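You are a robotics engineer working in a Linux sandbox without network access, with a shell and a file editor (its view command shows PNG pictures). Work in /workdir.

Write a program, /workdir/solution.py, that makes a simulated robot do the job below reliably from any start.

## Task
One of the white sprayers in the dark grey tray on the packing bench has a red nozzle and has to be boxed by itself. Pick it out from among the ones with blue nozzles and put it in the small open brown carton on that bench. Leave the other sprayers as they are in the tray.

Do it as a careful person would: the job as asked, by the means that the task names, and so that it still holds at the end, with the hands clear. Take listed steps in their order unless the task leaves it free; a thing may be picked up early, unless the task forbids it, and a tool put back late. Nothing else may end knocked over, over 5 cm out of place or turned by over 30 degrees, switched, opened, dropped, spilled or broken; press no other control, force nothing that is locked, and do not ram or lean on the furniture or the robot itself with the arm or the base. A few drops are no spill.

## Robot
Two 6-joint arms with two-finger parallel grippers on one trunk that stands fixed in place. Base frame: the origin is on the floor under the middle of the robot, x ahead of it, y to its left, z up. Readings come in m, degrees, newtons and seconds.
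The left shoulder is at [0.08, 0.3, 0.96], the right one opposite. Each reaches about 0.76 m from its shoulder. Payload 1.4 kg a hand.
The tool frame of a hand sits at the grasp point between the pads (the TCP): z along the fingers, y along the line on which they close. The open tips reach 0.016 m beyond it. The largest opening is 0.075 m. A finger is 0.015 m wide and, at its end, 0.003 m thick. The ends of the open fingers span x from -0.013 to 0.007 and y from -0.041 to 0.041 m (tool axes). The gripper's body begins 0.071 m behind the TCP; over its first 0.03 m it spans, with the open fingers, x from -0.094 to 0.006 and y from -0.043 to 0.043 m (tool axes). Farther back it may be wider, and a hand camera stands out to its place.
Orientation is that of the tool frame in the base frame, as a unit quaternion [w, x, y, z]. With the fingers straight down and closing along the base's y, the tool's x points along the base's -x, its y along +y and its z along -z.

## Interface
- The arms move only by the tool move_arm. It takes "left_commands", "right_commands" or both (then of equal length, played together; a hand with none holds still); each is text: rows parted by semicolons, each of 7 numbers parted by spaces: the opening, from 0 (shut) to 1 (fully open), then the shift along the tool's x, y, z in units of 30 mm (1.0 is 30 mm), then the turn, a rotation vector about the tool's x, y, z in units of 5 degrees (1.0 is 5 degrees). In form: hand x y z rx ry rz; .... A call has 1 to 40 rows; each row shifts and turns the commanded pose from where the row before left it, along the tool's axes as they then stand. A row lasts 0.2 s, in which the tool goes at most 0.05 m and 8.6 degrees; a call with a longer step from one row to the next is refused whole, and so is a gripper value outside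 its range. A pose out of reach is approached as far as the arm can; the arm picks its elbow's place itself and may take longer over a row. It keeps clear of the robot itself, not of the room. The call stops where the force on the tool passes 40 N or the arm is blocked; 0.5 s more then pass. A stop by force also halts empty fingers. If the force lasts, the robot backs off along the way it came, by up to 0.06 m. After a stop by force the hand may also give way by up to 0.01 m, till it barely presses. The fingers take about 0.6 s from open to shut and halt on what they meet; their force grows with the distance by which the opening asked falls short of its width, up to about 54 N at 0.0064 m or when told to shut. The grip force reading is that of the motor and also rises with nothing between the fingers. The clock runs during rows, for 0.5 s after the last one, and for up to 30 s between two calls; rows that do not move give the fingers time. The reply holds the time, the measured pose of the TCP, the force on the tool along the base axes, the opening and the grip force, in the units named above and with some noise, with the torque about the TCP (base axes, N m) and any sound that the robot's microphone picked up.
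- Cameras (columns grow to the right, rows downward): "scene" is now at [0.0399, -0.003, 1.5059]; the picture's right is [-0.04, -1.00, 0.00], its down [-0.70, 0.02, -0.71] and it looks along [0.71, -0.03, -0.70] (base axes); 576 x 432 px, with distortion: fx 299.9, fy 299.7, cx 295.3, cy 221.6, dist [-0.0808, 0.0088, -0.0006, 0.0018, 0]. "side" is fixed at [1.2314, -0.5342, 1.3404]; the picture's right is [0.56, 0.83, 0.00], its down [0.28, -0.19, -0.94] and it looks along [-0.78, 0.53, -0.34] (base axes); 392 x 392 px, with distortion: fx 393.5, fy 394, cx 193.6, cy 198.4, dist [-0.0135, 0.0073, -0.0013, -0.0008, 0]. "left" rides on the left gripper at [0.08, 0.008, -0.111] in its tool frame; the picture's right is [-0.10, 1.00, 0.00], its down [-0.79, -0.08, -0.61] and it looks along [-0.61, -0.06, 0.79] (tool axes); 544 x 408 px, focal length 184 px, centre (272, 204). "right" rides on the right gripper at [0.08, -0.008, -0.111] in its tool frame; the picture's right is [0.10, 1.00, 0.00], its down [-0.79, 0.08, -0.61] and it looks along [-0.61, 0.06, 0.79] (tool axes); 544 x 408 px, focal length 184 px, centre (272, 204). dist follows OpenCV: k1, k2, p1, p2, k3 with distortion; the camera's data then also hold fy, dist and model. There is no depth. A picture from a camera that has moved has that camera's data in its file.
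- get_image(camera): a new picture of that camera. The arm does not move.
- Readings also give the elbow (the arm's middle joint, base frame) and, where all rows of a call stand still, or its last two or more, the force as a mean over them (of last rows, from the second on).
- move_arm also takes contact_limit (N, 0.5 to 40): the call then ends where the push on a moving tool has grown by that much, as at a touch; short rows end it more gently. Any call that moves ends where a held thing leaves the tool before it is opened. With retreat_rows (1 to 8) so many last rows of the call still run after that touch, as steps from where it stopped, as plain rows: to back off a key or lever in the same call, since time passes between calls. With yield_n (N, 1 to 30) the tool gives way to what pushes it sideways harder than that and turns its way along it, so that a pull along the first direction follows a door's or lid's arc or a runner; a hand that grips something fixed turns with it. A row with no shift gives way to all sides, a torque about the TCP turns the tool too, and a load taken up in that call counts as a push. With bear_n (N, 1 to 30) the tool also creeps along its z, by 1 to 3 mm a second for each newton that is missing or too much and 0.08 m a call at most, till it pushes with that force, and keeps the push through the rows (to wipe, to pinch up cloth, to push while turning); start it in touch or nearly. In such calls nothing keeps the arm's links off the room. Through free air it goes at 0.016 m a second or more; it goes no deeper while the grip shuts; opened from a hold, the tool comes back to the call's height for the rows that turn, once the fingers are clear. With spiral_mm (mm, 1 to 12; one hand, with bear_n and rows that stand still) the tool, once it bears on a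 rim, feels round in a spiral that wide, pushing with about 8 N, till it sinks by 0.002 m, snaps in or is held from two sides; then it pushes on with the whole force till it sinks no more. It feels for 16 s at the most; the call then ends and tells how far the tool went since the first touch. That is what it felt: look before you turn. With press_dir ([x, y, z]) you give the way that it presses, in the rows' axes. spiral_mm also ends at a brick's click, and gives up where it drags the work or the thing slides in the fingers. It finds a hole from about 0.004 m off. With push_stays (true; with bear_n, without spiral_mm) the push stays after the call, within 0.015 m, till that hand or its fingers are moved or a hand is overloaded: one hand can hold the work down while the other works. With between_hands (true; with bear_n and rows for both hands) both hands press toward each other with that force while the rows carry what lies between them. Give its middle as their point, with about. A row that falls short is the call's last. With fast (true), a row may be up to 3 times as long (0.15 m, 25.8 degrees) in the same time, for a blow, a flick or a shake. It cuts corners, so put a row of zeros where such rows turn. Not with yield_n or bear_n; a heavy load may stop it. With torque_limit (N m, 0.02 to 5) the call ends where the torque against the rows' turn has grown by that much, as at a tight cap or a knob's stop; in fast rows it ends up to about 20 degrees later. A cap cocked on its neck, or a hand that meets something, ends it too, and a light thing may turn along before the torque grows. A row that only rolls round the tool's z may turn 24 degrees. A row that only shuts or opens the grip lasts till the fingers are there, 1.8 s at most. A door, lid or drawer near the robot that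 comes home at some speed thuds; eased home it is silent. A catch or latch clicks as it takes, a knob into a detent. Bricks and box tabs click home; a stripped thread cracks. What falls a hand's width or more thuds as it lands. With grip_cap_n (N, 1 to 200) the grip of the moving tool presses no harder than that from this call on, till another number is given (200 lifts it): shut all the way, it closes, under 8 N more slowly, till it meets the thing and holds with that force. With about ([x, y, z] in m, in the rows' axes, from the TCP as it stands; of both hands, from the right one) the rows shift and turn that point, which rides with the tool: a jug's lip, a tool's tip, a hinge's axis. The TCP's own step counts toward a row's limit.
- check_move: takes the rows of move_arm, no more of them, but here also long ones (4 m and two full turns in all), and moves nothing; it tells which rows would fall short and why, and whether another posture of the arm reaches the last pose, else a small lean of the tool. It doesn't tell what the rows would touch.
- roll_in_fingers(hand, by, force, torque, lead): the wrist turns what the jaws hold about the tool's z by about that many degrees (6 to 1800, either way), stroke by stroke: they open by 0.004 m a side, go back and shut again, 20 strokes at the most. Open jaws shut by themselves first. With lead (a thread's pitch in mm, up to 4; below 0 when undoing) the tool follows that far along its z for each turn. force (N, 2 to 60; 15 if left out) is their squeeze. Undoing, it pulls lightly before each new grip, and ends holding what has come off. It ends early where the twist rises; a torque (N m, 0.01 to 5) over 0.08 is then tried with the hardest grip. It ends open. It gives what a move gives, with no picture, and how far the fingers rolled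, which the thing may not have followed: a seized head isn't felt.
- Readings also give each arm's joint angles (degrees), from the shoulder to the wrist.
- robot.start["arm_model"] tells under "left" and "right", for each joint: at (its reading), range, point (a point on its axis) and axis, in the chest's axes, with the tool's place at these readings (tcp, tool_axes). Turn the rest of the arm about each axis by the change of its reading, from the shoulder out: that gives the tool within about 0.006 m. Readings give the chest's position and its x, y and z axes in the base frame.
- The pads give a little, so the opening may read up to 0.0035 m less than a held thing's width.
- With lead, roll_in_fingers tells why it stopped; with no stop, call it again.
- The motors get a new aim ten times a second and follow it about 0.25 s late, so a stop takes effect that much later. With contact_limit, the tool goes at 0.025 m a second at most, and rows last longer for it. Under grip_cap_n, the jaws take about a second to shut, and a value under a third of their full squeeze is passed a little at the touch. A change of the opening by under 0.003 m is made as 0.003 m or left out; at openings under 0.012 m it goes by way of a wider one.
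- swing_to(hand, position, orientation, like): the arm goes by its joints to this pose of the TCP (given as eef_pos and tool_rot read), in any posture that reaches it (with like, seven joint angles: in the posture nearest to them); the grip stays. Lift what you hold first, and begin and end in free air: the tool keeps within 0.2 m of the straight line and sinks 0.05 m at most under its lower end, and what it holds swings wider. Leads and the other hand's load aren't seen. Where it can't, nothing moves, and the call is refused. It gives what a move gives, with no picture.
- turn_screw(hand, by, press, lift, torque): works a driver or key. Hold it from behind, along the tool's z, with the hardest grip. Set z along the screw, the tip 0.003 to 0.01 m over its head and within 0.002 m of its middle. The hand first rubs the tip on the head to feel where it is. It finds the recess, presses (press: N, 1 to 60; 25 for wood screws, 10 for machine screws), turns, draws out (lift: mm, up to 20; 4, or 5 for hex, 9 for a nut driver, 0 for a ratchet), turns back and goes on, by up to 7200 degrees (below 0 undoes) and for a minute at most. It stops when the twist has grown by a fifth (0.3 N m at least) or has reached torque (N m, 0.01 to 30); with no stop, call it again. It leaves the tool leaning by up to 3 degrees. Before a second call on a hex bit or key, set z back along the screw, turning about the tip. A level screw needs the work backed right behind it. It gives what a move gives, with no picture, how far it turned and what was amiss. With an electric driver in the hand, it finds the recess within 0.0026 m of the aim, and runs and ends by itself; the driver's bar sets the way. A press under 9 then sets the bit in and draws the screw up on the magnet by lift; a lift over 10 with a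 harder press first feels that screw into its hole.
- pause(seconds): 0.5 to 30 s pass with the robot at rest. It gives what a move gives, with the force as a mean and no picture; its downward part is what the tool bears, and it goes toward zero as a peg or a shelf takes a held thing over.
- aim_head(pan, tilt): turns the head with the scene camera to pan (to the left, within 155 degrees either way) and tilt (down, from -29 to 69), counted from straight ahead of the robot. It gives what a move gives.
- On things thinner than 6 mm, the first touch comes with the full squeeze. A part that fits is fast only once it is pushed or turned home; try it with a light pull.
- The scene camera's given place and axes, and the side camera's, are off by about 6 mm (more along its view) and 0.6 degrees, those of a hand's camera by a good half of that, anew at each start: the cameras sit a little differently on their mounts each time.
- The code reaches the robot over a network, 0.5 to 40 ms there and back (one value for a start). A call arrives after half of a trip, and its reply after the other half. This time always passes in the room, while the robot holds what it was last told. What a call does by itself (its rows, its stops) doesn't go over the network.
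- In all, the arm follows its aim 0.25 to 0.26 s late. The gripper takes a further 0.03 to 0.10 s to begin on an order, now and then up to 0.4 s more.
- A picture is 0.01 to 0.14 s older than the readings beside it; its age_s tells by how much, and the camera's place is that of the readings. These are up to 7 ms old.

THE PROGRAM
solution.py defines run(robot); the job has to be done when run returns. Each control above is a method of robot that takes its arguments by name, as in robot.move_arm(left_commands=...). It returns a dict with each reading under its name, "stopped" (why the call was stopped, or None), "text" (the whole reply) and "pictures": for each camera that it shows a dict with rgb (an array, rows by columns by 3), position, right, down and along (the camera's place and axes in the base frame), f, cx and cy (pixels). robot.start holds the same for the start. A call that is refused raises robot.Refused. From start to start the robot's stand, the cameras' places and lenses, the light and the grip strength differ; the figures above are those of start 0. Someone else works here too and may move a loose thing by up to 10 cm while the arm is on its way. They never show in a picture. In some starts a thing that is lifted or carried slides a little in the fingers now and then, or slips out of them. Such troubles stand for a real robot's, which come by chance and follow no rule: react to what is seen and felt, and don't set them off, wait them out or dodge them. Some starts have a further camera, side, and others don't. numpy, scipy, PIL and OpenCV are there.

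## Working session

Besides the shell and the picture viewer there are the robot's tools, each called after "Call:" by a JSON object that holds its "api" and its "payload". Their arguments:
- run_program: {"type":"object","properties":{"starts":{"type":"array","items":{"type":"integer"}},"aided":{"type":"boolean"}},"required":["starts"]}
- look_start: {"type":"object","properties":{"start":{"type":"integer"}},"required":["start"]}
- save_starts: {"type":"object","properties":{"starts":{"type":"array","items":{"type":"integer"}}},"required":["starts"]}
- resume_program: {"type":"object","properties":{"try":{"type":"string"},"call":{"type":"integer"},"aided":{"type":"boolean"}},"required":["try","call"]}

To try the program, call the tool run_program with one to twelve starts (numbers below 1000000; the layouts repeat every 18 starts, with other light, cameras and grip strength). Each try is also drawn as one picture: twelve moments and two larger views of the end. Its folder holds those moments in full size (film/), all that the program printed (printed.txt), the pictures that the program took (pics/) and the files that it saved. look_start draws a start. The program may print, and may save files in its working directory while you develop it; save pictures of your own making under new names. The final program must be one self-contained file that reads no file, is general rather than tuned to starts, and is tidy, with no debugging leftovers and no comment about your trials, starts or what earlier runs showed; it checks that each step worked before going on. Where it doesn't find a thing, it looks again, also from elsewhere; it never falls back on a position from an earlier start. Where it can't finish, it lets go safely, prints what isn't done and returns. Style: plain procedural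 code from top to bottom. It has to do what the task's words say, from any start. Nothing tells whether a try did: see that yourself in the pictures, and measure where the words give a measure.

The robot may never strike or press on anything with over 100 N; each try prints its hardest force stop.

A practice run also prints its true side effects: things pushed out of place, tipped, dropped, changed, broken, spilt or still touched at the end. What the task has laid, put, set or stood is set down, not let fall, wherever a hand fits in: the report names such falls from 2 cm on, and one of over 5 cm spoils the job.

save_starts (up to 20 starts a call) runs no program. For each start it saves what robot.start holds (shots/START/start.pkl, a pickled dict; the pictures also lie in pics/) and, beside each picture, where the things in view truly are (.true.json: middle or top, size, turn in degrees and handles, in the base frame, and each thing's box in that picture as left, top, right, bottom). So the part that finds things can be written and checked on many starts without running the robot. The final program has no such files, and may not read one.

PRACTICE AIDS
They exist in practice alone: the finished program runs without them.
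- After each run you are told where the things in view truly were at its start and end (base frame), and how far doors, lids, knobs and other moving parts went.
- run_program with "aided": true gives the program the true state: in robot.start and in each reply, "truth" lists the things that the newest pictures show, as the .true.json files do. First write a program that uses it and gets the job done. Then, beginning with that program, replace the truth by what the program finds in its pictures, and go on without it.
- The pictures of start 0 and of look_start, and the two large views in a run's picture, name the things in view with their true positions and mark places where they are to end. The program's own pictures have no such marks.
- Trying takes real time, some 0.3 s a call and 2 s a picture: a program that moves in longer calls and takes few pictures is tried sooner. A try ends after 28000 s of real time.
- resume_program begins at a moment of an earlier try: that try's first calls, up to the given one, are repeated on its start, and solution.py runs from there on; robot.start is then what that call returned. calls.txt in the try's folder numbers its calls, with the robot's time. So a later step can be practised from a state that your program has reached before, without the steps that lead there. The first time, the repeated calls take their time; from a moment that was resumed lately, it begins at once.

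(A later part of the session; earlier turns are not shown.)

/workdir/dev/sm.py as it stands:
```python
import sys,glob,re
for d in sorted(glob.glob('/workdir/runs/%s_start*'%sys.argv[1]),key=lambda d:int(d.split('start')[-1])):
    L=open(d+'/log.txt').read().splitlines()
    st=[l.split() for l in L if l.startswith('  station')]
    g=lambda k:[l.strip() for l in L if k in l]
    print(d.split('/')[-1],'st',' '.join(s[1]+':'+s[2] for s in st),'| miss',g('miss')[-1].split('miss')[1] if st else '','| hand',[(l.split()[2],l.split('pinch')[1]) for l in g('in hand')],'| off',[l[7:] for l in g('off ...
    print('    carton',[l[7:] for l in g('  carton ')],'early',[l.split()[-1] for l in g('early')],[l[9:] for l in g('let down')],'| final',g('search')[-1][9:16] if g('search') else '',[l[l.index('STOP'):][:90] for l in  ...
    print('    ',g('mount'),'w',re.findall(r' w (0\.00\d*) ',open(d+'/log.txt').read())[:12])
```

```bash
cd /workdir; python3 dev/sm.py 014; cp solution.py dev/sol_014.py
```

```text
014_start24 st 0:2.21 1:2.18 2:2.14 3:2.05 | miss  [-1, 0, -1] | hand [('1.80', ' [-2, 1, 0] turned [1.4, 2.5, -0.5]'), ('1.87', ' [-2, 1, 0] turned [-0.0, -0.0, 0.9]')] | off ['[-11, -6, 11]']
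    carton ['0.59 [682, -108, 867] -0.9', '0.52 [681, -108, 867] -1.3', '0.58 [682, -108, 867] -1.0'] early ['0'] ['32 [-3. -4. -3.] [21, 59]'] | final '1.84', [] [] [] [] The red sprayer is in the carton.
     ['mount 0.77 [ 1.4 -3.4  5.3]'] w ['0.0032', '0.0032', '0.0032', '0.0032', '0.0032', '0.0032', '0.0032', '0.0032', '0.0032', '0.0032']
014_start4242 st 0:2.14 1:2.13 2:2.08 3:2.03 | miss  [0, 1, 1] | hand [('1.88', ' [3, 0, 3] turned [0.3, 1.3, 1.2]'), ('2.01', ' [5, -1, 3] turned [-1.4, -1.1, -1.0]')] | off ['[1, 0, -10]']
    carton ['0.59 [614, -114, 888] -1.1', '0.53 [616, -114, 888] -1.0', '0.57 [614, -114, 888] -1.0'] early ['-2'] ['6 [7. 2. 0.] [26, 31]'] | final '1.84', [] [] [] [] The red sprayer is in the carton.
     ['mount 0.71 [-2.9  1.9 -8. ]'] w ['0.0032', '0.0032', '0.0032', '0.0032', '0.0032', '0.0032', '0.0032', '0.0032', '0.0032', '0.0032']
014_start90210 st 0:2.26 1:2.15 2:2.11 3:2.05 | miss  [1, -1, 0] | hand [('1.81', ' [-1, 1, 1] turned [2.5, 2.4, 1.6]'), ('1.85', ' [-1, 1, 1] turned [1.5, -0.6, 1.5]')] | off ['[-12, 2, 5]']
    carton ['0.60 [625, -113, 874] -1.0', '0.53 [623, -112, 874] -1.1', '0.60 [625, -113, 874] -0.9'] early ['3'] ['8 [ 7. -1.  6.] [25, 28]'] | final '1.91', [] [] [] [] The red sprayer is in the carton.
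     ['mount 0.68 [-2.9  0.5  4.9]'] w ['0.003', '0.003', '0.003', '0.003', '0.003', '0.003', '0.003', '0.003', '0.003', '0.003', '0.003']
014_start999001 st 0:2.24 1:2.21 2:2.16 3:2.09 | miss  [0, 1, 0] | hand [('1.86', ' [-1, 0, 1] turned [1.4, 2.8, -0.2]'), ('1.97', ' [-2, 0, 0] turned [0.2, 0.2, -0.9]')] | off ['[-3, 2, -3]']
    carton ['0.58 [613, -119, 882] -1.4', '0.54 [609, -118, 882] -1.7', '0.58 [614, -118, 882] -1.2'] early ['11'] ['9 [ 4. -1.  8.] [24, 27]'] | final '2.01', [] [] [] [] The red sprayer is in the carton.
     ['mount 0.70 [ -1.4   0.4 -11.3]'] w ['0.0031', '0.0031', '0.0031', '0.0031', '0.0031', '0.0031', '0.0031', '0.0031', '0.0031']
```

View /workdir/runs/014_start999001/film.png

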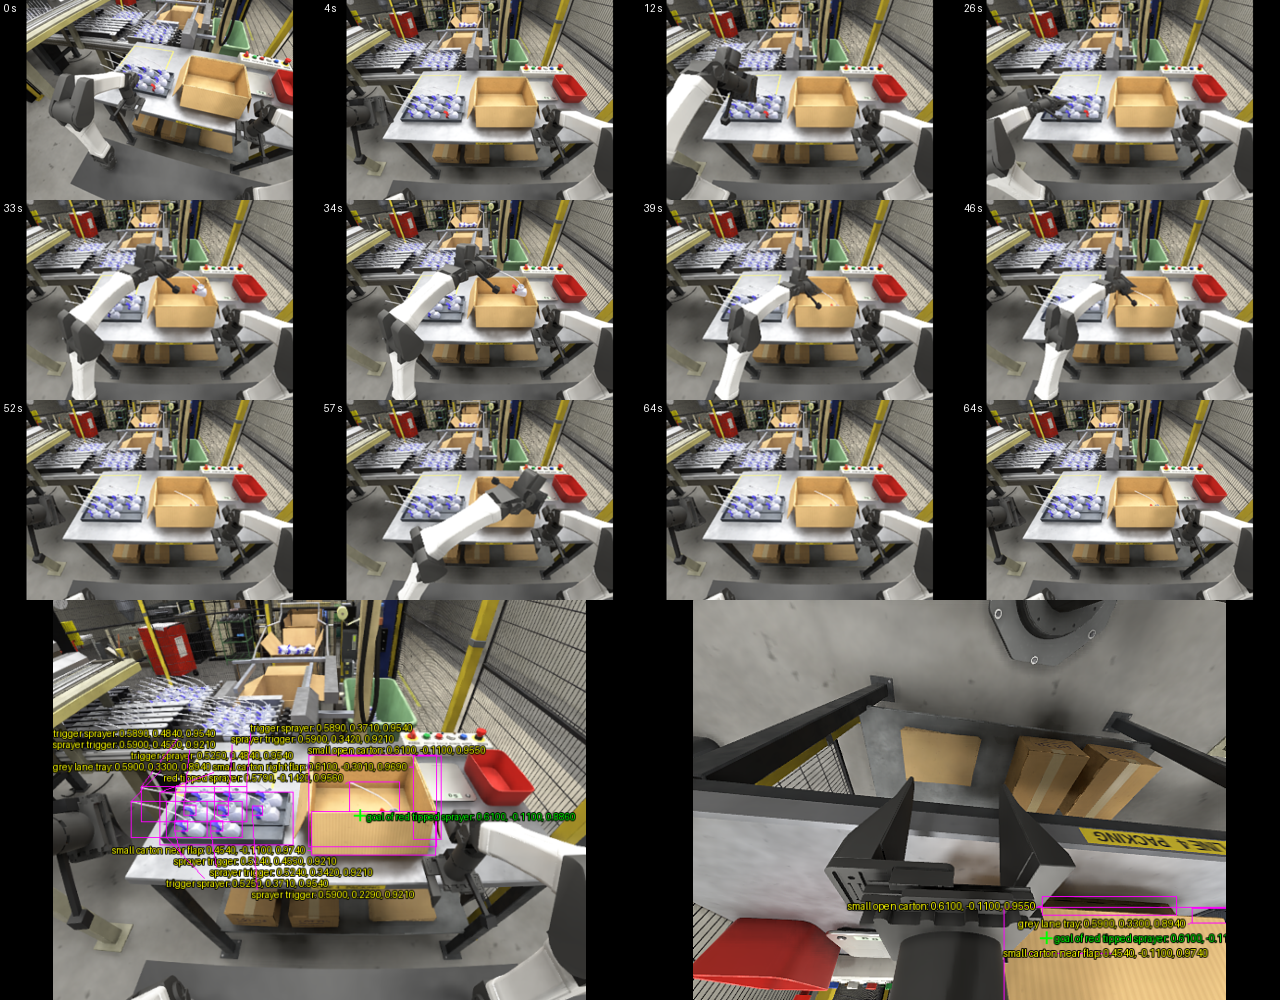

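Call:
{"api": "run_program", "payload": {"starts": [35,36,37,38,39,40,41,42,43,44]}}

```text
start 35: the program ran to its end; ended at 64 s after 35 calls; force stops 0; side effects: none; picture: runs/015_start35/film.png
truly, at the start (base frame, m): red tipped sprayer middle [0.571, 0.208, 0.954], turned -88.0 degrees; small carton near flap middle [0.504, -0.16, 0.974], turned to 158.0 degrees (shut -90.0, open 158.0); sprayer trigger middle [0.574, 0.292, 0.921], turned to -0.0 degrees (shut 0.0, open 20.0); trigger sprayer middle [0.575, 0.321, 0.954], turned -92.0 degrees; trigger sprayer middle [0.575, 0.434, 0.954], turned -92.0 degrees; sprayer trigger middle [0.574, 0.405, 0.921], turned to -0.0 degrees (shut 0.0, open 20.0); sprayer trigger middle [0.572, 0.179, 0.921], turned to -0.0 degrees (shut 0.0, open 20.0); grey lane tray middle [0.64, 0.28, 0.894], turned -90.0 degrees; sprayer trigger middle [0.64, 0.292, 0.921], turned to -0.0 degrees (shut 0.0, open 20.0); trigger sprayer middle [0.639, 0.321, 0.954], turned -89.0 degrees; trigger sprayer middle [0.639, 0.434, 0.954], turned -89.0 degrees; sprayer trigger middle [0.64, 0.405, 0.921], turned to -0.0 degrees (shut 0.0, open 20.0); sprayer trigger middle [0.64, 0.179, 0.921], turned to -0.0 degrees (shut 0.0, open 20.0); trigger sprayer middle [0.639, 0.208, 0.954], turned -89.0 degrees; small carton right flap middle [0.66, -0.351, 0.969], turned to 158.0 degrees (shut -90.0, open 158.0); small open carton middle [0.66, -0.16, 0.955], turned -90.0 degrees
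truly, at the end (base frame, m): red tipped sprayer middle [0.613, -0.124, 0.956], turned -101.0 degrees; small open carton top [0.66, -0.16, 0.886], turned -90.0 degrees; small carton near flap middle [0.504, -0.16, 0.974], turned to 158.0 degrees (shut -90.0, open 158.0); sprayer trigger middle [0.607, -0.152, 0.923], turned to -0.0 degrees (shut 0.0, open 20.0); sprayer trigger middle [0.574, 0.405, 0.921], turned to -0.0 degrees (shut 0.0, open 20.0); trigger sprayer middle [0.575, 0.434, 0.954], turned -92.0 degrees; sprayer trigger middle [0.574, 0.292, 0.921], turned to -0.0 degrees (shut 0.0, open 20.0); small carton right flap middle [0.66, -0.351, 0.969], turned to 158.0 degrees (shut -90.0, open 158.0); trigger sprayer middle [0.575, 0.321, 0.954], turned -92.0 degrees; small open carton middle [0.66, -0.16, 0.955], turned -90.0 degrees; sprayer trigger middle [0.64, 0.405, 0.921], turned to -0.0 degrees (shut 0.0, open 20.0); trigger sprayer middle [0.639, 0.434, 0.954], turned -89.0 degrees; sprayer trigger middle [0.64, 0.292, 0.921], turned to -0.0 degrees (shut 0.0, open 20.0); trigger sprayer middle [0.639, 0.321, 0.954], turned -89.0 degrees; grey lane tray middle [0.64, 0.28, 0.894], turned -90.0 degrees
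truly, parts that move: small carton near flap turns from -90 (shut) to 158 (open) degrees: 158 at the start, 158 to 158 on the way, 158 at the end; sprayer trigger turns from 0 (shut) to 20 (open) degrees: -0 at the start, -0 to -0 on the way, -0 at the end; sprayer trigger turns from 0 (shut) to 20 (open) degrees: -0 at the start, -0 to -0 on the way, -0 at the end; sprayer trigger turns from 0 (shut) to 20 (open) degrees: -0 at the start, -0 to -0 on the way, -0 at the end; sprayer trigger turns from 0 (shut) to 20 (open) degrees: -0 at the start, -0 to -0 on the way, -0 at the end; sprayer trigger turns from 0 (shut) to 20 (open) degrees: -0 at the start, -0 to -0 on the way, -0 at the end; sprayer trigger turns from 0 (shut) to 20 (open) degrees: -0 at the start, -0 to -0 on the way, -0 at the end; small carton right flap turns from -90 (shut) to 158 (open) degrees: 158 at the start, 158 to 158 on the way, 158 at the end
The red sprayer is in the carton.

start 36: the program ran to its end; ended at 64 s after 36 calls; force stops 0; side effects: none; picture: runs/015_start36/film.png
truly, at the start (base frame, m): red tipped sprayer middle [0.571, 0.258, 0.954], turned -88.0 degrees; trigger sprayer middle [0.575, 0.371, 0.954], turned -92.0 degrees; sprayer trigger middle [0.574, 0.342, 0.921], turned to -0.0 degrees (shut 0.0, open 20.0); sprayer trigger middle [0.572, 0.229, 0.921], turned to -0.0 degrees (shut 0.0, open 20.0); small carton near flap middle [0.504, -0.11, 0.974], turned to 158.0 degrees (shut -90.0, open 158.0); trigger sprayer middle [0.575, 0.484, 0.954], turned -92.0 degrees; sprayer trigger middle [0.574, 0.455, 0.921], turned to -0.0 degrees (shut 0.0, open 20.0); trigger sprayer middle [0.639, 0.371, 0.954], turned -89.0 degrees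; grey lane tray middle [0.64, 0.33, 0.894], turned -90.0 degrees; sprayer trigger middle [0.64, 0.342, 0.921], turned to -0.0 degrees (shut 0.0, open 20.0); sprayer trigger middle [0.64, 0.229, 0.921], turned to -0.0 degrees (shut 0.0, open 20.0); trigger sprayer middle [0.639, 0.258, 0.954], turned -89.0 degrees; trigger sprayer middle [0.639, 0.484, 0.954], turned -89.0 degrees; small carton right flap middle [0.66, -0.301, 0.969], turned to 158.0 degrees (shut -90.0, open 158.0); sprayer trigger middle [0.64, 0.455, 0.921], turned to -0.0 degrees (shut 0.0, open 20.0); trigger sprayer middle [0.708, 0.371, 0.954], turned -91.0 degrees
truly, at the end (base frame, m): red tipped sprayer middle [0.646, -0.079, 0.956], turned -99.0 degrees; small open carton top [0.66, -0.11, 0.886], turned -90.0 degrees; small carton near flap middle [0.504, -0.11, 0.974], turned to 158.1 degrees (shut -90.0, open 158.0); sprayer trigger middle [0.574, 0.342, 0.921], turned to -0.0 degrees (shut 0.0, open 20.0); sprayer trigger middle [0.574, 0.455, 0.921], turned to -0.0 degrees (shut 0.0, open 20.0); trigger sprayer middle [0.575, 0.484, 0.954], turned -92.0 degrees; small carton right flap middle [0.66, -0.301, 0.969], turned to 158.1 degrees (shut -90.0, open 158.0); trigger sprayer middle [0.575, 0.371, 0.954], turned -92.0 degrees; sprayer trigger middle [0.642, -0.107, 0.923], turned to -0.0 degrees (shut 0.0, open 20.0); small open carton middle [0.66, -0.11, 0.955], turned -90.0 degrees; sprayer trigger middle [0.64, 0.342, 0.921], turned to -0.0 degrees (shut 0.0, open 20.0); sprayer trigger middle [0.64, 0.455, 0.921], turned to -0.0 degrees (shut 0.0, open 20.0); trigger sprayer middle [0.639, 0.484, 0.954], turned -89.0 degrees; trigger sprayer middle [0.639, 0.371, 0.954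], turned -89.0 degrees; grey lane tray middle [0.64, 0.33, 0.894], turned -90.0 degrees; sprayer trigger middle [0.64, 0.229, 0.921], turned to -0.0 degrees (shut 0.0, open 20.0)
truly, parts that move: sprayer trigger turns from 0 (shut) to 20 (open) degrees: -0 at the start, -0 to -0 on the way, -0 at the end; sprayer trigger turns from 0 (shut) to 20 (open) degrees: -0 at the start, -0 to -0 on the way, -0 at the end; small carton near flap turns from -90 (shut) to 158 (open) degrees: 158 at the start, 158 to 158.1 on the way, 158.1 at the end; sprayer trigger turns from 0 (shut) to 20 (open) degrees: -0 at the start, -0 to -0 on the way, -0 at the end; sprayer trigger turns from 0 (shut) to 20 (open) degrees: -0 at the start, -0 to -0 on the way, -0 at the end; sprayer trigger turns from 0 (shut) to 20 (open) degrees: -0 at the start, -0 to -0 on the way, -0 at the end; small carton right flap turns from -90 (shut) to 158 (open) degrees: 158 at the start, 158 to 158.1 on the way, 158.1 at the end; sprayer trigger turns from 0 (shut) to 20 (open) degrees: -0 at the start, -0 to -0 on the way, -0 at the end
The red sprayer is in the carton.

start 37: the program ran to its end; ended at 65 s after 37 calls; force stops 0; side effects: none; picture: runs/015_start37/film.png
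truly, at the start (base frame, m): red tipped sprayer middle [0.521, 0.258, 0.954], turned -88.0 degrees; trigger sprayer middle [0.525, 0.371, 0.954], turned -92.0 degrees; sprayer trigger middle [0.524, 0.342, 0.921], turned to -0.0 degrees (shut 0.0, open 20.0); sprayer trigger middle [0.522, 0.229, 0.921], turned to -0.0 degrees (shut 0.0, open 20.0); trigger sprayer middle [0.525, 0.484, 0.954], turned -92.0 degrees; small carton near flap middle [0.454, -0.11, 0.974], turned to 158.0 degrees (shut -90.0, open 158.0); sprayer trigger middle [0.524, 0.455, 0.921], turned to -0.0 degrees (shut 0.0, open 20.0); trigger sprayer middle [0.589, 0.371, 0.954], turned -89.0 degrees; grey lane tray middle [0.59, 0.33, 0.894], turned -90.0 degrees; sprayer trigger middle [0.59, 0.342, 0.921], turned to -0.0 degrees (shut 0.0, open 20.0); sprayer trigger middle [0.59, 0.229, 0.921], turned to -0.0 degrees (shut 0.0, open 20.0); trigger sprayer middle [0.589, 0.258, 0.954], turned -89.0 degrees; trigger sprayer middle [0.589, 0.484, 0.954], turned -89.0 degrees; small carton right flap middle [0.61, -0.301, 0.969], turned to 158.0 degrees (shut -90.0, open 158.0); sprayer trigger middle [0.59, 0.455, 0.921], turned to -0.0 degrees (shut 0.0, open 20.0); trigger sprayer middle [0.658, 0.371, 0.954], turned -91.0 degrees
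truly, at the end (base frame, m): red tipped sprayer middle [0.569, -0.147, 0.956], turned -114.0 degrees; small carton near flap middle [0.454, -0.11, 0.974], turned to 158.0 degrees (shut -90.0, open 158.0); sprayer trigger middle [0.558, -0.172, 0.923], turned to -0.0 degrees (shut 0.0, open 20.0); sprayer trigger middle [0.524, 0.455, 0.921], turned to -0.0 degrees (shut 0.0, open 20.0); sprayer trigger middle [0.524, 0.342, 0.921], turned to -0.0 degrees (shut 0.0, open 20.0); small carton right flap middle [0.61, -0.301, 0.969], turned to 158.0 degrees (shut -90.0, open 158.0); trigger sprayer middle [0.525, 0.484, 0.954], turned -92.0 degrees; trigger sprayer middle [0.525, 0.371, 0.954], turned -92.0 degrees; small open carton middle [0.61, -0.11, 0.955], turned -90.0 degrees; sprayer trigger middle [0.59, 0.455, 0.921], turned to -0.0 degrees (shut 0.0, open 20.0); sprayer trigger middle [0.59, 0.342, 0.921], turned to -0.0 degrees (shut 0.0, open 20.0); trigger sprayer middle [0.589, 0.484, 0.954], turned -89.0 degrees; trigger sprayer middle [0.589, 0.371, 0.954], turned -89.0 degrees; grey lane tray middle [0.59, 0.33, 0.894], turned -90.0 degrees; sprayer trigger middle [0.59, 0.229, 0.921], turned to -0.0 degrees (shut 0.0, open 20.0); trigger sprayer middle [0.589, 0.258, 0.954], turned -89.0 degrees
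truly, parts that move: sprayer trigger turns from 0 (shut) to 20 (open) degrees: -0 at the start, -0 to -0 on the way, -0 at the end; sprayer trigger turns from 0 (shut) to 20 (open) degrees: -0 at the start, -0 to -0 on the way, -0 at the end; small carton near flap turns from -90 (shut) to 158 (open) degrees: 158 at the start, 158 to 158 on the way, 158 at the end; sprayer trigger turns from 0 (shut) to 20 (open) degrees: -0 at the start, -0 to -0 on the way, -0 at the end; sprayer trigger turns from 0 (shut) to 20 (open) degrees: -0 at the start, -0 to -0 on the way, -0 at the end; sprayer trigger turns from 0 (shut) to 20 (open) degrees: -0 at the start, -0 to -0 on the way, -0 at the end; small carton right flap turns from -90 (shut) to 158 (open) degrees: 158 at the start, 158 to 158 on the way, 158 at the end; sprayer trigger turns from 0 (shut) to 20 (open) degrees: -0 at the start, -0 to -0 on the way, -0 at the end
The red sprayer is in the carton.

start 38: the program ran to its end; ended at 65 s after 36 calls; force stops 0; side effects: none; picture: runs/015_start38/film.png
truly, at the start (base frame, m): red tipped sprayer middle [0.571, 0.208, 0.954], turned -88.0 degrees; small carton near flap middle [0.504, -0.16, 0.974], turned to 158.0 degrees (shut -90.0, open 158.0); sprayer trigger middle [0.574, 0.292, 0.921], turned to -0.0 degrees (shut 0.0, open 20.0); trigger sprayer middle [0.575, 0.321, 0.954], turned -92.0 degrees; trigger sprayer middle [0.575, 0.434, 0.954], turned -92.0 degrees; sprayer trigger middle [0.574, 0.405, 0.921], turned to -0.0 degrees (shut 0.0, open 20.0); sprayer trigger middle [0.572, 0.179, 0.921], turned to -0.0 degrees (shut 0.0, open 20.0); grey lane tray middle [0.64, 0.28, 0.894], turned -90.0 degrees;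 sprayer trigger middle [0.64, 0.292, 0.921], turned to -0.0 degrees (shut 0.0, open 20.0); trigger sprayer middle [0.639, 0.321, 0.954], turned -89.0 degrees; trigger sprayer middle [0.639, 0.434, 0.954], turned -89.0 degrees; sprayer trigger middle [0.64, 0.405, 0.921], turned to -0.0 degrees (shut 0.0, open 20.0); sprayer trigger middle [0.64, 0.179, 0.921], turned to -0.0 degrees (shut 0.0, open 20.0); small carton right flap middle [0.66, -0.351, 0.969], turned to 158.0 degrees (shut -90.0, open 158.0); trigger sprayer middle [0.639, 0.208, 0.954], turned -89.0 degrees; small open carton middle [0.66, -0.16, 0.955], turned -90.0 degrees
truly, at the end (base frame, m): red tipped sprayer middle [0.612, -0.123, 0.956], turned -101.0 degrees; small open carton top [0.66, -0.16, 0.886], turned -90.0 degrees; small carton near flap middle [0.504, -0.16, 0.974], turned to 158.0 degrees (shut -90.0, open 158.0); sprayer trigger middle [0.607, -0.151, 0.923], turned to -0.0 degrees (shut 0.0, open 20.0); sprayer trigger middle [0.574, 0.405, 0.921], turned to -0.0 degrees (shut 0.0, open 20.0); trigger sprayer middle [0.575, 0.434, 0.954], turned -92.0 degrees; sprayer trigger middle [0.574, 0.292, 0.921], turned to -0.0 degrees (shut 0.0, open 20.0); small carton right flap middle [0.66, -0.351, 0.969], turned to 158.0 degrees (shut -90.0, open 158.0); trigger sprayer middle [0.575, 0.321, 0.954], turned -92.0 degrees; small open carton middle [0.66, -0.16, 0.955], turned -90.0 degrees; sprayer trigger middle [0.64, 0.405, 0.921], turned to -0.0 degrees (shut 0.0, open 20.0); trigger sprayer middle [0.639, 0.434, 0.954], turned -89.0 degrees; sprayer trigger middle [0.64, 0.292, 0.921], turned to -0.0 degrees (shut 0.0, open 20.0); trigger sprayer middle [0.639, 0.321,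 0.954], turned -89.0 degrees; grey lane tray middle [0.64, 0.28, 0.894], turned -90.0 degrees
truly, parts that move: small carton near flap turns from -90 (shut) to 158 (open) degrees: 158 at the start, 158 to 158 on the way, 158 at the end; sprayer trigger turns from 0 (shut) to 20 (open) degrees: -0 at the start, -0 to -0 on the way, -0 at the end; sprayer trigger turns from 0 (shut) to 20 (open) degrees: -0 at the start, -0 to -0 on the way, -0 at the end; sprayer trigger turns from 0 (shut) to 20 (open) degrees: -0 at the start, -0 to -0 on the way, -0 at the end; sprayer trigger turns from 0 (shut) to 20 (open) degrees: -0 at the start, -0 to -0 on the way, -0 at the end; sprayer trigger turns from 0 (shut) to 20 (open) degrees: -0 at the start, -0 to -0 on the way, -0 at the end; sprayer trigger turns from 0 (shut) to 20 (open) degrees: -0 at the start, -0 to -0 on the way, -0 at the end; small carton right flap turns from -90 (shut) to 158 (open) degrees: 158 at the start, 158 to 158 on the way, 158 at the end
The red sprayer is in the carton.

start 39: the program ran to its end; ended at 63 s after 36 calls; force stops 0; side effects: none; picture: runs/015_start39/film.png
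truly, at the start (base frame, m): red tipped sprayer middle [0.571, 0.258, 0.954], turned -88.0 degrees; small open carton top [0.66, -0.11, 0.886], turned -90.0 degrees; trigger sprayer middle [0.575, 0.371, 0.954], turned -92.0 degrees; sprayer trigger middle [0.574, 0.342, 0.921], turned to -0.0 degrees (shut 0.0, open 20.0); sprayer trigger middle [0.572, 0.229, 0.921], turned to -0.0 degrees (shut 0.0, open 20.0); small carton near flap middle [0.504, -0.11, 0.974], turned to 158.0 degrees (shut -90.0, open 158.0); trigger sprayer middle [0.575, 0.484, 0.954], turned -92.0 degrees; sprayer trigger middle [0.574, 0.455, 0.921], turned to -0.0 degrees (shut 0.0, open 20.0); trigger sprayer middle [0.639, 0.371, 0.954], turned -89.0 degrees; grey lane tray middle [0.64, 0.33, 0.894], turned -90.0 degrees; sprayer trigger middle [0.64, 0.342, 0.921], turned to -0.0 degrees (shut 0.0, open 20.0); sprayer trigger middle [0.64, 0.229, 0.921], turned to -0.0 degrees (shut 0.0, open 20.0); trigger sprayer middle [0.639, 0.258, 0.954], turned -89.0 degrees; trigger sprayer middle [0.639, 0.484, 0.954], turned -89.0 degrees; small carton right flap middle [0.66, -0.301, 0.969], turned to 158.0 degrees (shut -90.0, open 158.0); sprayer trigger middle [0.64, 0.455, 0.921], turned to -0.0 degrees (shut 0.0, open 20.0)
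truly, at the end (base frame, m): red tipped sprayer middle [0.621, -0.079, 0.956], turned -91.0 degrees; small open carton top [0.66, -0.11, 0.886], turned -90.0 degrees; small carton near flap middle [0.504, -0.11, 0.974], turned to 158.0 degrees (shut -90.0, open 158.0); sprayer trigger middle [0.574, 0.455, 0.921], turned to -0.0 degrees (shut 0.0, open 20.0); small carton right flap middle [0.66, -0.301, 0.969], turned to 158.0 degrees (shut -90.0, open 158.0); sprayer trigger middle [0.574, 0.342, 0.921], turned to -0.0 degrees (shut 0.0, open 20.0); trigger sprayer middle [0.575, 0.484, 0.954], turned -92.0 degrees; sprayer trigger middle [0.621, -0.107, 0.923], turned to -0.0 degrees (shut 0.0, open 20.0); trigger sprayer middle [0.575, 0.371, 0.954], turned -92.0 degrees; small open carton middle [0.66, -0.11, 0.955], turned -90.0 degrees; sprayer trigger middle [0.64, 0.455, 0.921], turned to -0.0 degrees (shut 0.0, open 20.0); sprayer trigger middle [0.64, 0.342, 0.921], turned to -0.0 degrees (shut 0.0, open 20.0); trigger sprayer middle [0.639, 0.484, 0.954], turned -89.0 degrees; trigger sprayer middle [0.639, 0.371, 0.954], turned -89.0 degrees; grey lane tray middle [0.64, 0.33, 0.894], turned -90.0 degrees; sprayer trigger middle [0.64, 0.229, 0.921], turned to -0.0 degrees (shut 0.0, open 20.0)
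truly, parts that move: sprayer trigger turns from 0 (shut) to 20 (open) degrees: -0 at the start, -0 to -0 on the way, -0 at the end; sprayer trigger turns from 0 (shut) to 20 (open) degrees: -0 at the start, -0 to -0 on the way, -0 at the end; small carton near flap turns from -90 (shut) to 158 (open) degrees: 158 at the start, 158 to 158 on the way, 158 at the end; sprayer trigger turns from 0 (shut) to 20 (open) degrees: -0 at the start, -0 to -0 on the way, -0 at the end; sprayer trigger turns from 0 (shut) to 20 (open) degrees: -0 at the start, -0 to -0 on the way, -0 at the end; sprayer trigger turns from 0 (shut) to 20 (open) degrees: -0 at the start, -0 to -0 on the way, -0 at the end; small carton right flap turns from -90 (shut) to 158 (open) degrees: 158 at the start, 158 to 158 on the way, 158 at the end; sprayer trigger turns from 0 (shut) to 20 (open) degrees: -0 at the start, -0 to -0 on the way, -0 at the end
The red sprayer is in the carton.

start 40: the program ran to its end; ended at 66 s after 37 calls; force stops 0; side effects: none; picture: runs/015_start40/film.png
truly, at the start (base frame, m): red tipped sprayer middle [0.521, 0.258, 0.954], turned -88.0 degrees; small open carton top [0.61, -0.11, 0.886], turned -90.0 degrees; trigger sprayer middle [0.525, 0.371, 0.954], turned -92.0 degrees; sprayer trigger middle [0.524, 0.342, 0.921], turned to -0.0 degrees (shut 0.0, open 20.0); sprayer trigger middle [0.522, 0.229, 0.921], turned to -0.0 degrees (shut 0.0, open 20.0); trigger sprayer middle [0.525, 0.484, 0.954], turned -92.0 degrees; small carton near flap middle [0.454, -0.11, 0.974], turned to 158.0 degrees (shut -90.0, open 158.0); sprayer trigger middle [0.524, 0.455, 0.921], turned to -0.0 degrees (shut 0.0, open 20.0);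 grey lane tray middle [0.59, 0.33, 0.894], turned -90.0 degrees; trigger sprayer middle [0.589, 0.371, 0.954], turned -89.0 degrees; sprayer trigger middle [0.59, 0.342, 0.921], turned to -0.0 degrees (shut 0.0, open 20.0); sprayer trigger middle [0.59, 0.229, 0.921], turned to -0.0 degrees (shut 0.0, open 20.0); trigger sprayer middle [0.589, 0.258, 0.954], turned -89.0 degrees; trigger sprayer middle [0.589, 0.484, 0.954], turned -89.0 degrees; small carton right flap middle [0.61, -0.301, 0.969], turned to 158.0 degrees (shut -90.0, open 158.0); sprayer trigger middle [0.59, 0.455, 0.921], turned to -0.0 degrees (shut 0.0, open 20.0)
truly, at the end (base frame, m): red tipped sprayer middle [0.577, -0.129, 0.956], turned -114.0 degrees; small open carton top [0.61, -0.11, 0.886], turned -90.0 degrees; small carton near flap middle [0.454, -0.11, 0.974], turned to 158.1 degrees (shut -90.0, open 158.0); sprayer trigger middle [0.565, -0.155, 0.923], turned to -0.0 degrees (shut 0.0, open 20.0); small carton right flap middle [0.61, -0.301, 0.969], turned to 158.1 degrees (shut -90.0, open 158.0); sprayer trigger middle [0.524, 0.455, 0.921], turned to -0.0 degrees (shut 0.0, open 20.0); sprayer trigger middle [0.524, 0.342, 0.921], turned to -0.0 degrees (shut 0.0, open 20.0); trigger sprayer middle [0.525, 0.484, 0.954], turned -92.0 degrees; trigger sprayer middle [0.525, 0.371, 0.954], turned -92.0 degrees; small open carton middle [0.61, -0.11, 0.955], turned -90.0 degrees; sprayer trigger middle [0.59, 0.455, 0.921], turned to -0.0 degrees (shut 0.0, open 20.0); sprayer trigger middle [0.59, 0.342, 0.921], turned to -0.0 degrees (shut 0.0, open 20.0); trigger sprayer middle [0.589, 0.484, 0.954], turned -89.0 degrees; trigger sprayer middle [0.589, 0.371, 0.954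], turned -89.0 degrees; grey lane tray middle [0.59, 0.33, 0.894], turned -90.0 degrees; sprayer trigger middle [0.59, 0.229, 0.921], turned to -0.0 degrees (shut 0.0, open 20.0)
truly, parts that move: sprayer trigger turns from 0 (shut) to 20 (open) degrees: -0 at the start, -0 to -0 on the way, -0 at the end; sprayer trigger turns from 0 (shut) to 20 (open) degrees: -0 at the start, -0 to -0 on the way, -0 at the end; small carton near flap turns from -90 (shut) to 158 (open) degrees: 158 at the start, 158 to 158.1 on the way, 158.1 at the end; sprayer trigger turns from 0 (shut) to 20 (open) degrees: -0 at the start, -0 to -0 on the way, -0 at the end; sprayer trigger turns from 0 (shut) to 20 (open) degrees: -0 at the start, -0 to -0 on the way, -0 at the end; sprayer trigger turns from 0 (shut) to 20 (open) degrees: -0 at the start, -0 to -0 on the way, -0 at the end; small carton right flap turns from -90 (shut) to 158 (open) degrees: 158 at the start, 158 to 158.1 on the way, 158.1 at the end; sprayer trigger turns from 0 (shut) to 20 (open) degrees: -0 at the start, -0 to -0 on the way, -0 at the end
The red sprayer is in the carton.

start 41: the program ran to its end; ended at 62 s after 35 calls; force stops 0; side effects: none; picture: runs/015_start41/film.png
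truly, at the start (base frame, m): red tipped sprayer middle [0.571, 0.208, 0.954], turned -88.0 degrees; small carton near flap middle [0.504, -0.16, 0.974], turned to 158.0 degrees (shut -90.0, open 158.0); sprayer trigger middle [0.574, 0.292, 0.921], turned to -0.0 degrees (shut 0.0, open 20.0); trigger sprayer middle [0.575, 0.321, 0.954], turned -92.0 degrees; trigger sprayer middle [0.575, 0.434, 0.954], turned -92.0 degrees; sprayer trigger middle [0.574, 0.405, 0.921], turned to -0.0 degrees (shut 0.0, open 20.0); sprayer trigger middle [0.572, 0.179, 0.921], turned to -0.0 degrees (shut 0.0, open 20.0); grey lane tray middle [0.64, 0.28, 0.894], turned -90.0 degrees; sprayer trigger middle [0.64, 0.292, 0.921], turned to -0.0 degrees (shut 0.0, open 20.0); trigger sprayer middle [0.639, 0.321, 0.954], turned -89.0 degrees; trigger sprayer middle [0.639, 0.434, 0.954], turned -89.0 degrees; sprayer trigger middle [0.64, 0.405, 0.921], turned to -0.0 degrees (shut 0.0, open 20.0); sprayer trigger middle [0.64, 0.179, 0.921], turned to -0.0 degrees (shut 0.0, open 20.0); small carton right flap middle [0.66, -0.351, 0.969], turned to 158.0 degrees (shut -90.0, open 158.0); trigger sprayer middle [0.639, 0.208, 0.954], turned -89.0 degrees; small open carton middle [0.66, -0.16, 0.955], turned -90.0 degrees
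truly, at the end (base frame, m): red tipped sprayer middle [0.608, -0.127, 0.956], turned -96.0 degrees; small open carton top [0.66, -0.16, 0.886], turned -90.0 degrees; small carton near flap middle [0.504, -0.16, 0.974], turned to 158.0 degrees (shut -90.0, open 158.0); sprayer trigger middle [0.605, -0.155, 0.923], turned to -0.0 degrees (shut 0.0, open 20.0); sprayer trigger middle [0.574, 0.405, 0.921], turned to -0.0 degrees (shut 0.0, open 20.0); trigger sprayer middle [0.575, 0.434, 0.954], turned -92.0 degrees; small carton right flap middle [0.66, -0.351, 0.969], turned to 158.0 degrees (shut -90.0, open 158.0); sprayer trigger middle [0.574, 0.292, 0.921], turned to -0.0 degrees (shut 0.0, open 20.0); small open carton middle [0.66, -0.16, 0.955], turned -90.0 degrees; trigger sprayer middle [0.575, 0.321, 0.954], turned -92.0 degrees; sprayer trigger middle [0.64, 0.405, 0.921], turned to -0.0 degrees (shut 0.0, open 20.0); trigger sprayer middle [0.639, 0.434, 0.954], turned -89.0 degrees; sprayer trigger middle [0.64, 0.292, 0.921], turned to -0.0 degrees (shut 0.0, open 20.0); trigger sprayer middle [0.639, 0.321, 0.954], turned -89.0 degrees
truly, parts that move: small carton near flap turns from -90 (shut) to 158 (open) degrees: 158 at the start, 158 to 158 on the way, 158 at the end; sprayer trigger turns from 0 (shut) to 20 (open) degrees: -0 at the start, -0 to -0 on the way, -0 at the end; sprayer trigger turns from 0 (shut) to 20 (open) degrees: -0 at the start, -0 to -0 on the way, -0 at the end; sprayer trigger turns from 0 (shut) to 20 (open) degrees: -0 at the start, -0 to -0 on the way, -0 at the end; sprayer trigger turns from 0 (shut) to 20 (open) degrees: -0 at the start, -0 to -0 on the way, -0 at the end; sprayer trigger turns from 0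 (shut) to 20 (open) degrees: -0 at the start, -0 to -0 on the way, -0 at the end; sprayer trigger turns from 0 (shut) to 20 (open) degrees: -0 at the start, -0 to -0 on the way, -0 at the end; small carton right flap turns from -90 (shut) to 158 (open) degrees: 158 at the start, 158 to 158 on the way, 158 at the end
The red sprayer is in the carton.

start 42: the program ran to its end; ended at 63 s after 36 calls; force stops 0; side effects: none; picture: runs/015_start42/film.png
truly, at the start (base frame, m): red tipped sprayer middle [0.571, 0.258, 0.954], turned -88.0 degrees; trigger sprayer middle [0.575, 0.371, 0.954], turned -92.0 degrees; sprayer trigger middle [0.574, 0.342, 0.921], turned to -0.0 degrees (shut 0.0, open 20.0); sprayer trigger middle [0.572, 0.229, 0.921], turned to -0.0 degrees (shut 0.0, open 20.0); small carton near flap middle [0.504, -0.11, 0.974], turned to 158.0 degrees (shut -90.0, open 158.0); trigger sprayer middle [0.575, 0.484, 0.954], turned -92.0 degrees; sprayer trigger middle [0.574, 0.455, 0.921], turned to -0.0 degrees (shut 0.0, open 20.0); trigger sprayer middle [0.639, 0.371, 0.954], turned -89.0 degrees; grey lane tray middle [0.64, 0.33, 0.894], turned -90.0 degrees; sprayer trigger middle [0.64, 0.342, 0.921], turned to -0.0 degrees (shut 0.0, open 20.0); sprayer trigger middle [0.64, 0.229, 0.921], turned to -0.0 degrees (shut 0.0, open 20.0); trigger sprayer middle [0.639, 0.258, 0.954], turned -89.0 degrees; trigger sprayer middle [0.639, 0.484, 0.954], turned -89.0 degrees; small carton right flap middle [0.66, -0.301, 0.969], turned to 158.0 degrees (shut -90.0, open 158.0); sprayer trigger middle [0.64, 0.455, 0.921], turned to -0.0 degrees (shut 0.0, open 20.0); trigger sprayer middle [0.708, 0.371, 0.954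], turned -91.0 degrees
truly, at the end (base frame, m): red tipped sprayer middle [0.651, -0.081, 0.956], turned -94.0 degrees; small carton near flap middle [0.504, -0.11, 0.974], turned to 158.0 degrees (shut -90.0, open 158.0); sprayer trigger middle [0.574, 0.455, 0.921], turned to -0.0 degrees (shut 0.0, open 20.0); sprayer trigger middle [0.574, 0.342, 0.921], turned to -0.0 degrees (shut 0.0, open 20.0); trigger sprayer middle [0.575, 0.484, 0.954], turned -92.0 degrees; small carton right flap middle [0.66, -0.301, 0.969], turned to 158.0 degrees (shut -90.0, open 158.0); trigger sprayer middle [0.575, 0.371, 0.954], turned -92.0 degrees; sprayer trigger middle [0.649, -0.109, 0.923], turned to -0.0 degrees (shut 0.0, open 20.0); small open carton middle [0.66, -0.11, 0.955], turned -90.0 degrees; sprayer trigger middle [0.64, 0.455, 0.921], turned to -0.0 degrees (shut 0.0, open 20.0); sprayer trigger middle [0.64, 0.342, 0.921], turned to -0.0 degrees (shut 0.0, open 20.0); trigger sprayer middle [0.639, 0.484, 0.954], turned -89.0 degrees; trigger sprayer middle [0.639, 0.371, 0.954], turned -89.0 degrees; grey lane tray middle [0.64, 0.33, 0.894], turned -90.0 degrees; sprayer trigger middle [0.64, 0.229, 0.921], turned to -0.0 degrees (shut 0.0, open 20.0)
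truly, parts that move: sprayer trigger turns from 0 (shut) to 20 (open) degrees: -0 at the start, -0 to -0 on the way, -0 at the end; sprayer trigger turns from 0 (shut) to 20 (open) degrees: -0 at the start, -0 to -0 on the way, -0 at the end; small carton near flap turns from -90 (shut) to 158 (open) degrees: 158 at the start, 158 to 158 on the way, 158 at the end; sprayer trigger turns from 0 (shut) to 20 (open) degrees: -0 at the start, -0 to -0 on the way, -0 at the end; sprayer trigger turns from 0 (shut) to 20 (open) degrees: -0 at the start, -0 to -0 on the way, -0 at the end; sprayer trigger turns from 0 (shut) to 20 (open) degrees: -0 at the start, -0 to -0 on the way, -0 at the end; small carton right flap turns from -90 (shut) to 158 (open) degrees: 158 at the start, 158 to 158 on the way, 158 at the end; sprayer trigger turns from 0 (shut) to 20 (open) degrees: -0 at the start, -0 to -0 on the way, -0 at the end
The red sprayer is in the carton.

start 43: the program ran to its end; ended at 65 s after 37 calls; force stops 0; side effects: none; picture: runs/015_start43/film.png
truly, at the start (base frame, m): red tipped sprayer middle [0.521, 0.258, 0.954], turned -88.0 degrees; trigger sprayer middle [0.525, 0.371, 0.954], turned -92.0 degrees; sprayer trigger middle [0.524, 0.342, 0.921], turned to -0.0 degrees (shut 0.0, open 20.0); sprayer trigger middle [0.522, 0.229, 0.921], turned to -0.0 degrees (shut 0.0, open 20.0); trigger sprayer middle [0.525, 0.484, 0.954], turned -92.0 degrees; small carton near flap middle [0.454, -0.11, 0.974], turned to 158.0 degrees (shut -90.0, open 158.0); sprayer trigger middle [0.524, 0.455, 0.921], turned to -0.0 degrees (shut 0.0, open 20.0); grey lane tray middle [0.59, 0.33, 0.894], turned -90.0 degrees;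 trigger sprayer middle [0.589, 0.371, 0.954], turned -89.0 degrees; sprayer trigger middle [0.59, 0.342, 0.921], turned to -0.0 degrees (shut 0.0, open 20.0); sprayer trigger middle [0.59, 0.229, 0.921], turned to -0.0 degrees (shut 0.0, open 20.0); trigger sprayer middle [0.589, 0.258, 0.954], turned -89.0 degrees; trigger sprayer middle [0.589, 0.484, 0.954], turned -89.0 degrees; small carton right flap middle [0.61, -0.301, 0.969], turned to 158.0 degrees (shut -90.0, open 158.0); sprayer trigger middle [0.59, 0.455, 0.921], turned to -0.0 degrees (shut 0.0, open 20.0); trigger sprayer middle [0.658, 0.371, 0.954], turned -91.0 degrees
truly, at the end (base frame, m): red tipped sprayer middle [0.566, -0.148, 0.956], turned -111.0 degrees; small open carton top [0.61, -0.11, 0.886], turned -90.0 degrees; small carton near flap middle [0.454, -0.11, 0.974], turned to 158.0 degrees (shut -90.0, open 158.0); sprayer trigger middle [0.556, -0.175, 0.923], turned to -0.0 degrees (shut 0.0, open 20.0); sprayer trigger middle [0.524, 0.455, 0.921], turned to -0.0 degrees (shut 0.0, open 20.0); sprayer trigger middle [0.524, 0.342, 0.921], turned to -0.0 degrees (shut 0.0, open 20.0); trigger sprayer middle [0.525, 0.484, 0.954], turned -92.0 degrees; small carton right flap middle [0.61, -0.301, 0.969], turned to 158.0 degrees (shut -90.0, open 158.0); trigger sprayer middle [0.525, 0.371, 0.954], turned -92.0 degrees; sprayer trigger middle [0.59, 0.455, 0.921], turned to -0.0 degrees (shut 0.0, open 20.0); sprayer trigger middle [0.59, 0.342, 0.921], turned to -0.0 degrees (shut 0.0, open 20.0); small open carton middle [0.61, -0.11, 0.955], turned -90.0 degrees; trigger sprayer middle [0.589, 0.484, 0.954], turned -89.0 degrees; trigger sprayer middle [0.589, 0.371, 0.954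], turned -89.0 degrees; grey lane tray middle [0.59, 0.33, 0.894], turned -90.0 degrees; sprayer trigger middle [0.59, 0.229, 0.921], turned to -0.0 degrees (shut 0.0, open 20.0)
truly, parts that move: sprayer trigger turns from 0 (shut) to 20 (open) degrees: -0 at the start, -0 to -0 on the way, -0 at the end; sprayer trigger turns from 0 (shut) to 20 (open) degrees: -0 at the start, -0 to -0 on the way, -0 at the end; small carton near flap turns from -90 (shut) to 158 (open) degrees: 158 at the start, 158 to 158 on the way, 158 at the end; sprayer trigger turns from 0 (shut) to 20 (open) degrees: -0 at the start, -0 to -0 on the way, -0 at the end; sprayer trigger turns from 0 (shut) to 20 (open) degrees: -0 at the start, -0 to -0 on the way, -0 at the end; sprayer trigger turns from 0 (shut) to 20 (open) degrees: -0 at the start, -0 to -0 on the way, -0 at the end; small carton right flap turns from -90 (shut) to 158 (open) degrees: 158 at the start, 158 to 158 on the way, 158 at the end; sprayer trigger turns from 0 (shut) to 20 (open) degrees: -0 at the start, -0 to -0 on the way, -0 at the end
The red sprayer is in the carton.

start 44: the program ran to its end; ended at 64 s after 35 calls; force stops 0; side effects: none; picture: runs/015_start44/film.png
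truly, at the start (base frame, m): red tipped sprayer middle [0.571, 0.208, 0.954], turned -88.0 degrees; small carton near flap middle [0.504, -0.16, 0.974], turned to 158.0 degrees (shut -90.0, open 158.0); sprayer trigger middle [0.574, 0.292, 0.921], turned to -0.0 degrees (shut 0.0, open 20.0); trigger sprayer middle [0.575, 0.321, 0.954], turned -92.0 degrees; trigger sprayer middle [0.575, 0.434, 0.954], turned -92.0 degrees; sprayer trigger middle [0.574, 0.405, 0.921], turned to -0.0 degrees (shut 0.0, open 20.0); sprayer trigger middle [0.572, 0.179, 0.921], turned to -0.0 degrees (shut 0.0, open 20.0); grey lane tray middle [0.64, 0.28, 0.894], turned -90.0 degrees; sprayer trigger middle [0.64, 0.292, 0.921], turned to -0.0 degrees (shut 0.0, open 20.0); trigger sprayer middle [0.639, 0.321, 0.954], turned -89.0 degrees; trigger sprayer middle [0.639, 0.434, 0.954], turned -89.0 degrees; sprayer trigger middle [0.64, 0.405, 0.921], turned to -0.0 degrees (shut 0.0, open 20.0); sprayer trigger middle [0.64, 0.179, 0.921], turned to -0.0 degrees (shut 0.0, open 20.0); small carton right flap middle [0.66, -0.351, 0.969], turned to 158.0 degrees (shut -90.0, open 158.0); trigger sprayer middle [0.639, 0.208, 0.954], turned -89.0 degrees; small open carton middle [0.66, -0.16, 0.955], turned -90.0 degrees
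truly, at the end (base frame, m): red tipped sprayer middle [0.616, -0.121, 0.956], turned -99.0 degrees; small open carton top [0.66, -0.16, 0.886], turned -90.0 degrees; small carton near flap middle [0.504, -0.16, 0.974], turned to 158.0 degrees (shut -90.0, open 158.0); sprayer trigger middle [0.612, -0.149, 0.923], turned to -0.0 degrees (shut 0.0, open 20.0); sprayer trigger middle [0.574, 0.405, 0.921], turned to -0.0 degrees (shut 0.0, open 20.0); trigger sprayer middle [0.575, 0.434, 0.954], turned -92.0 degrees; small carton right flap middle [0.66, -0.351, 0.969], turned to 158.0 degrees (shut -90.0, open 158.0); sprayer trigger middle [0.574, 0.292, 0.921], turned to -0.0 degrees (shut 0.0, open 20.0); trigger sprayer middle [0.575, 0.321, 0.954], turned -92.0 degrees; small open carton middle [0.66, -0.16, 0.955], turned -90.0 degrees; sprayer trigger middle [0.64, 0.405, 0.921], turned to -0.0 degrees (shut 0.0, open 20.0); trigger sprayer middle [0.639, 0.434, 0.954], turned -89.0 degrees; sprayer trigger middle [0.64, 0.292, 0.921], turned to -0.0 degrees (shut 0.0, open 20.0); trigger sprayer middle [0.639, 0.321, 0.954], turned -89.0 degrees; grey lane tray middle [0.64, 0.28, 0.894], turned -90.0 degrees
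truly, parts that move: small carton near flap turns from -90 (shut) to 158 (open) degrees: 158 at the start, 158 to 158 on the way, 158 at the end; sprayer trigger turns from 0 (shut) to 20 (open) degrees: -0 at the start, -0 to -0 on the way, -0 at the end; sprayer trigger turns from 0 (shut) to 20 (open) degrees: -0 at the start, -0 to -0 on the way, -0 at the end; sprayer trigger turns from 0 (shut) to 20 (open) degrees: -0 at the start, -0 to -0 on the way, -0 at the end; sprayer trigger turns from 0 (shut) to 20 (open) degrees: -0 at the start, -0 to -0 on the way, -0 at the end; sprayer trigger turns from 0 (shut) to 20 (open) degrees: -0 at the start, -0 to -0 on the way, -0 at the end; sprayer trigger turns from 0 (shut) to 20 (open) degrees: -0 at the start, -0 to -0 on the way, -0 at the end; small carton right flap turns from -90 (shut) to 158 (open) degrees: 158 at the start, 158 to 158 on the way, 158 at the end
The red sprayer is in the carton.
```

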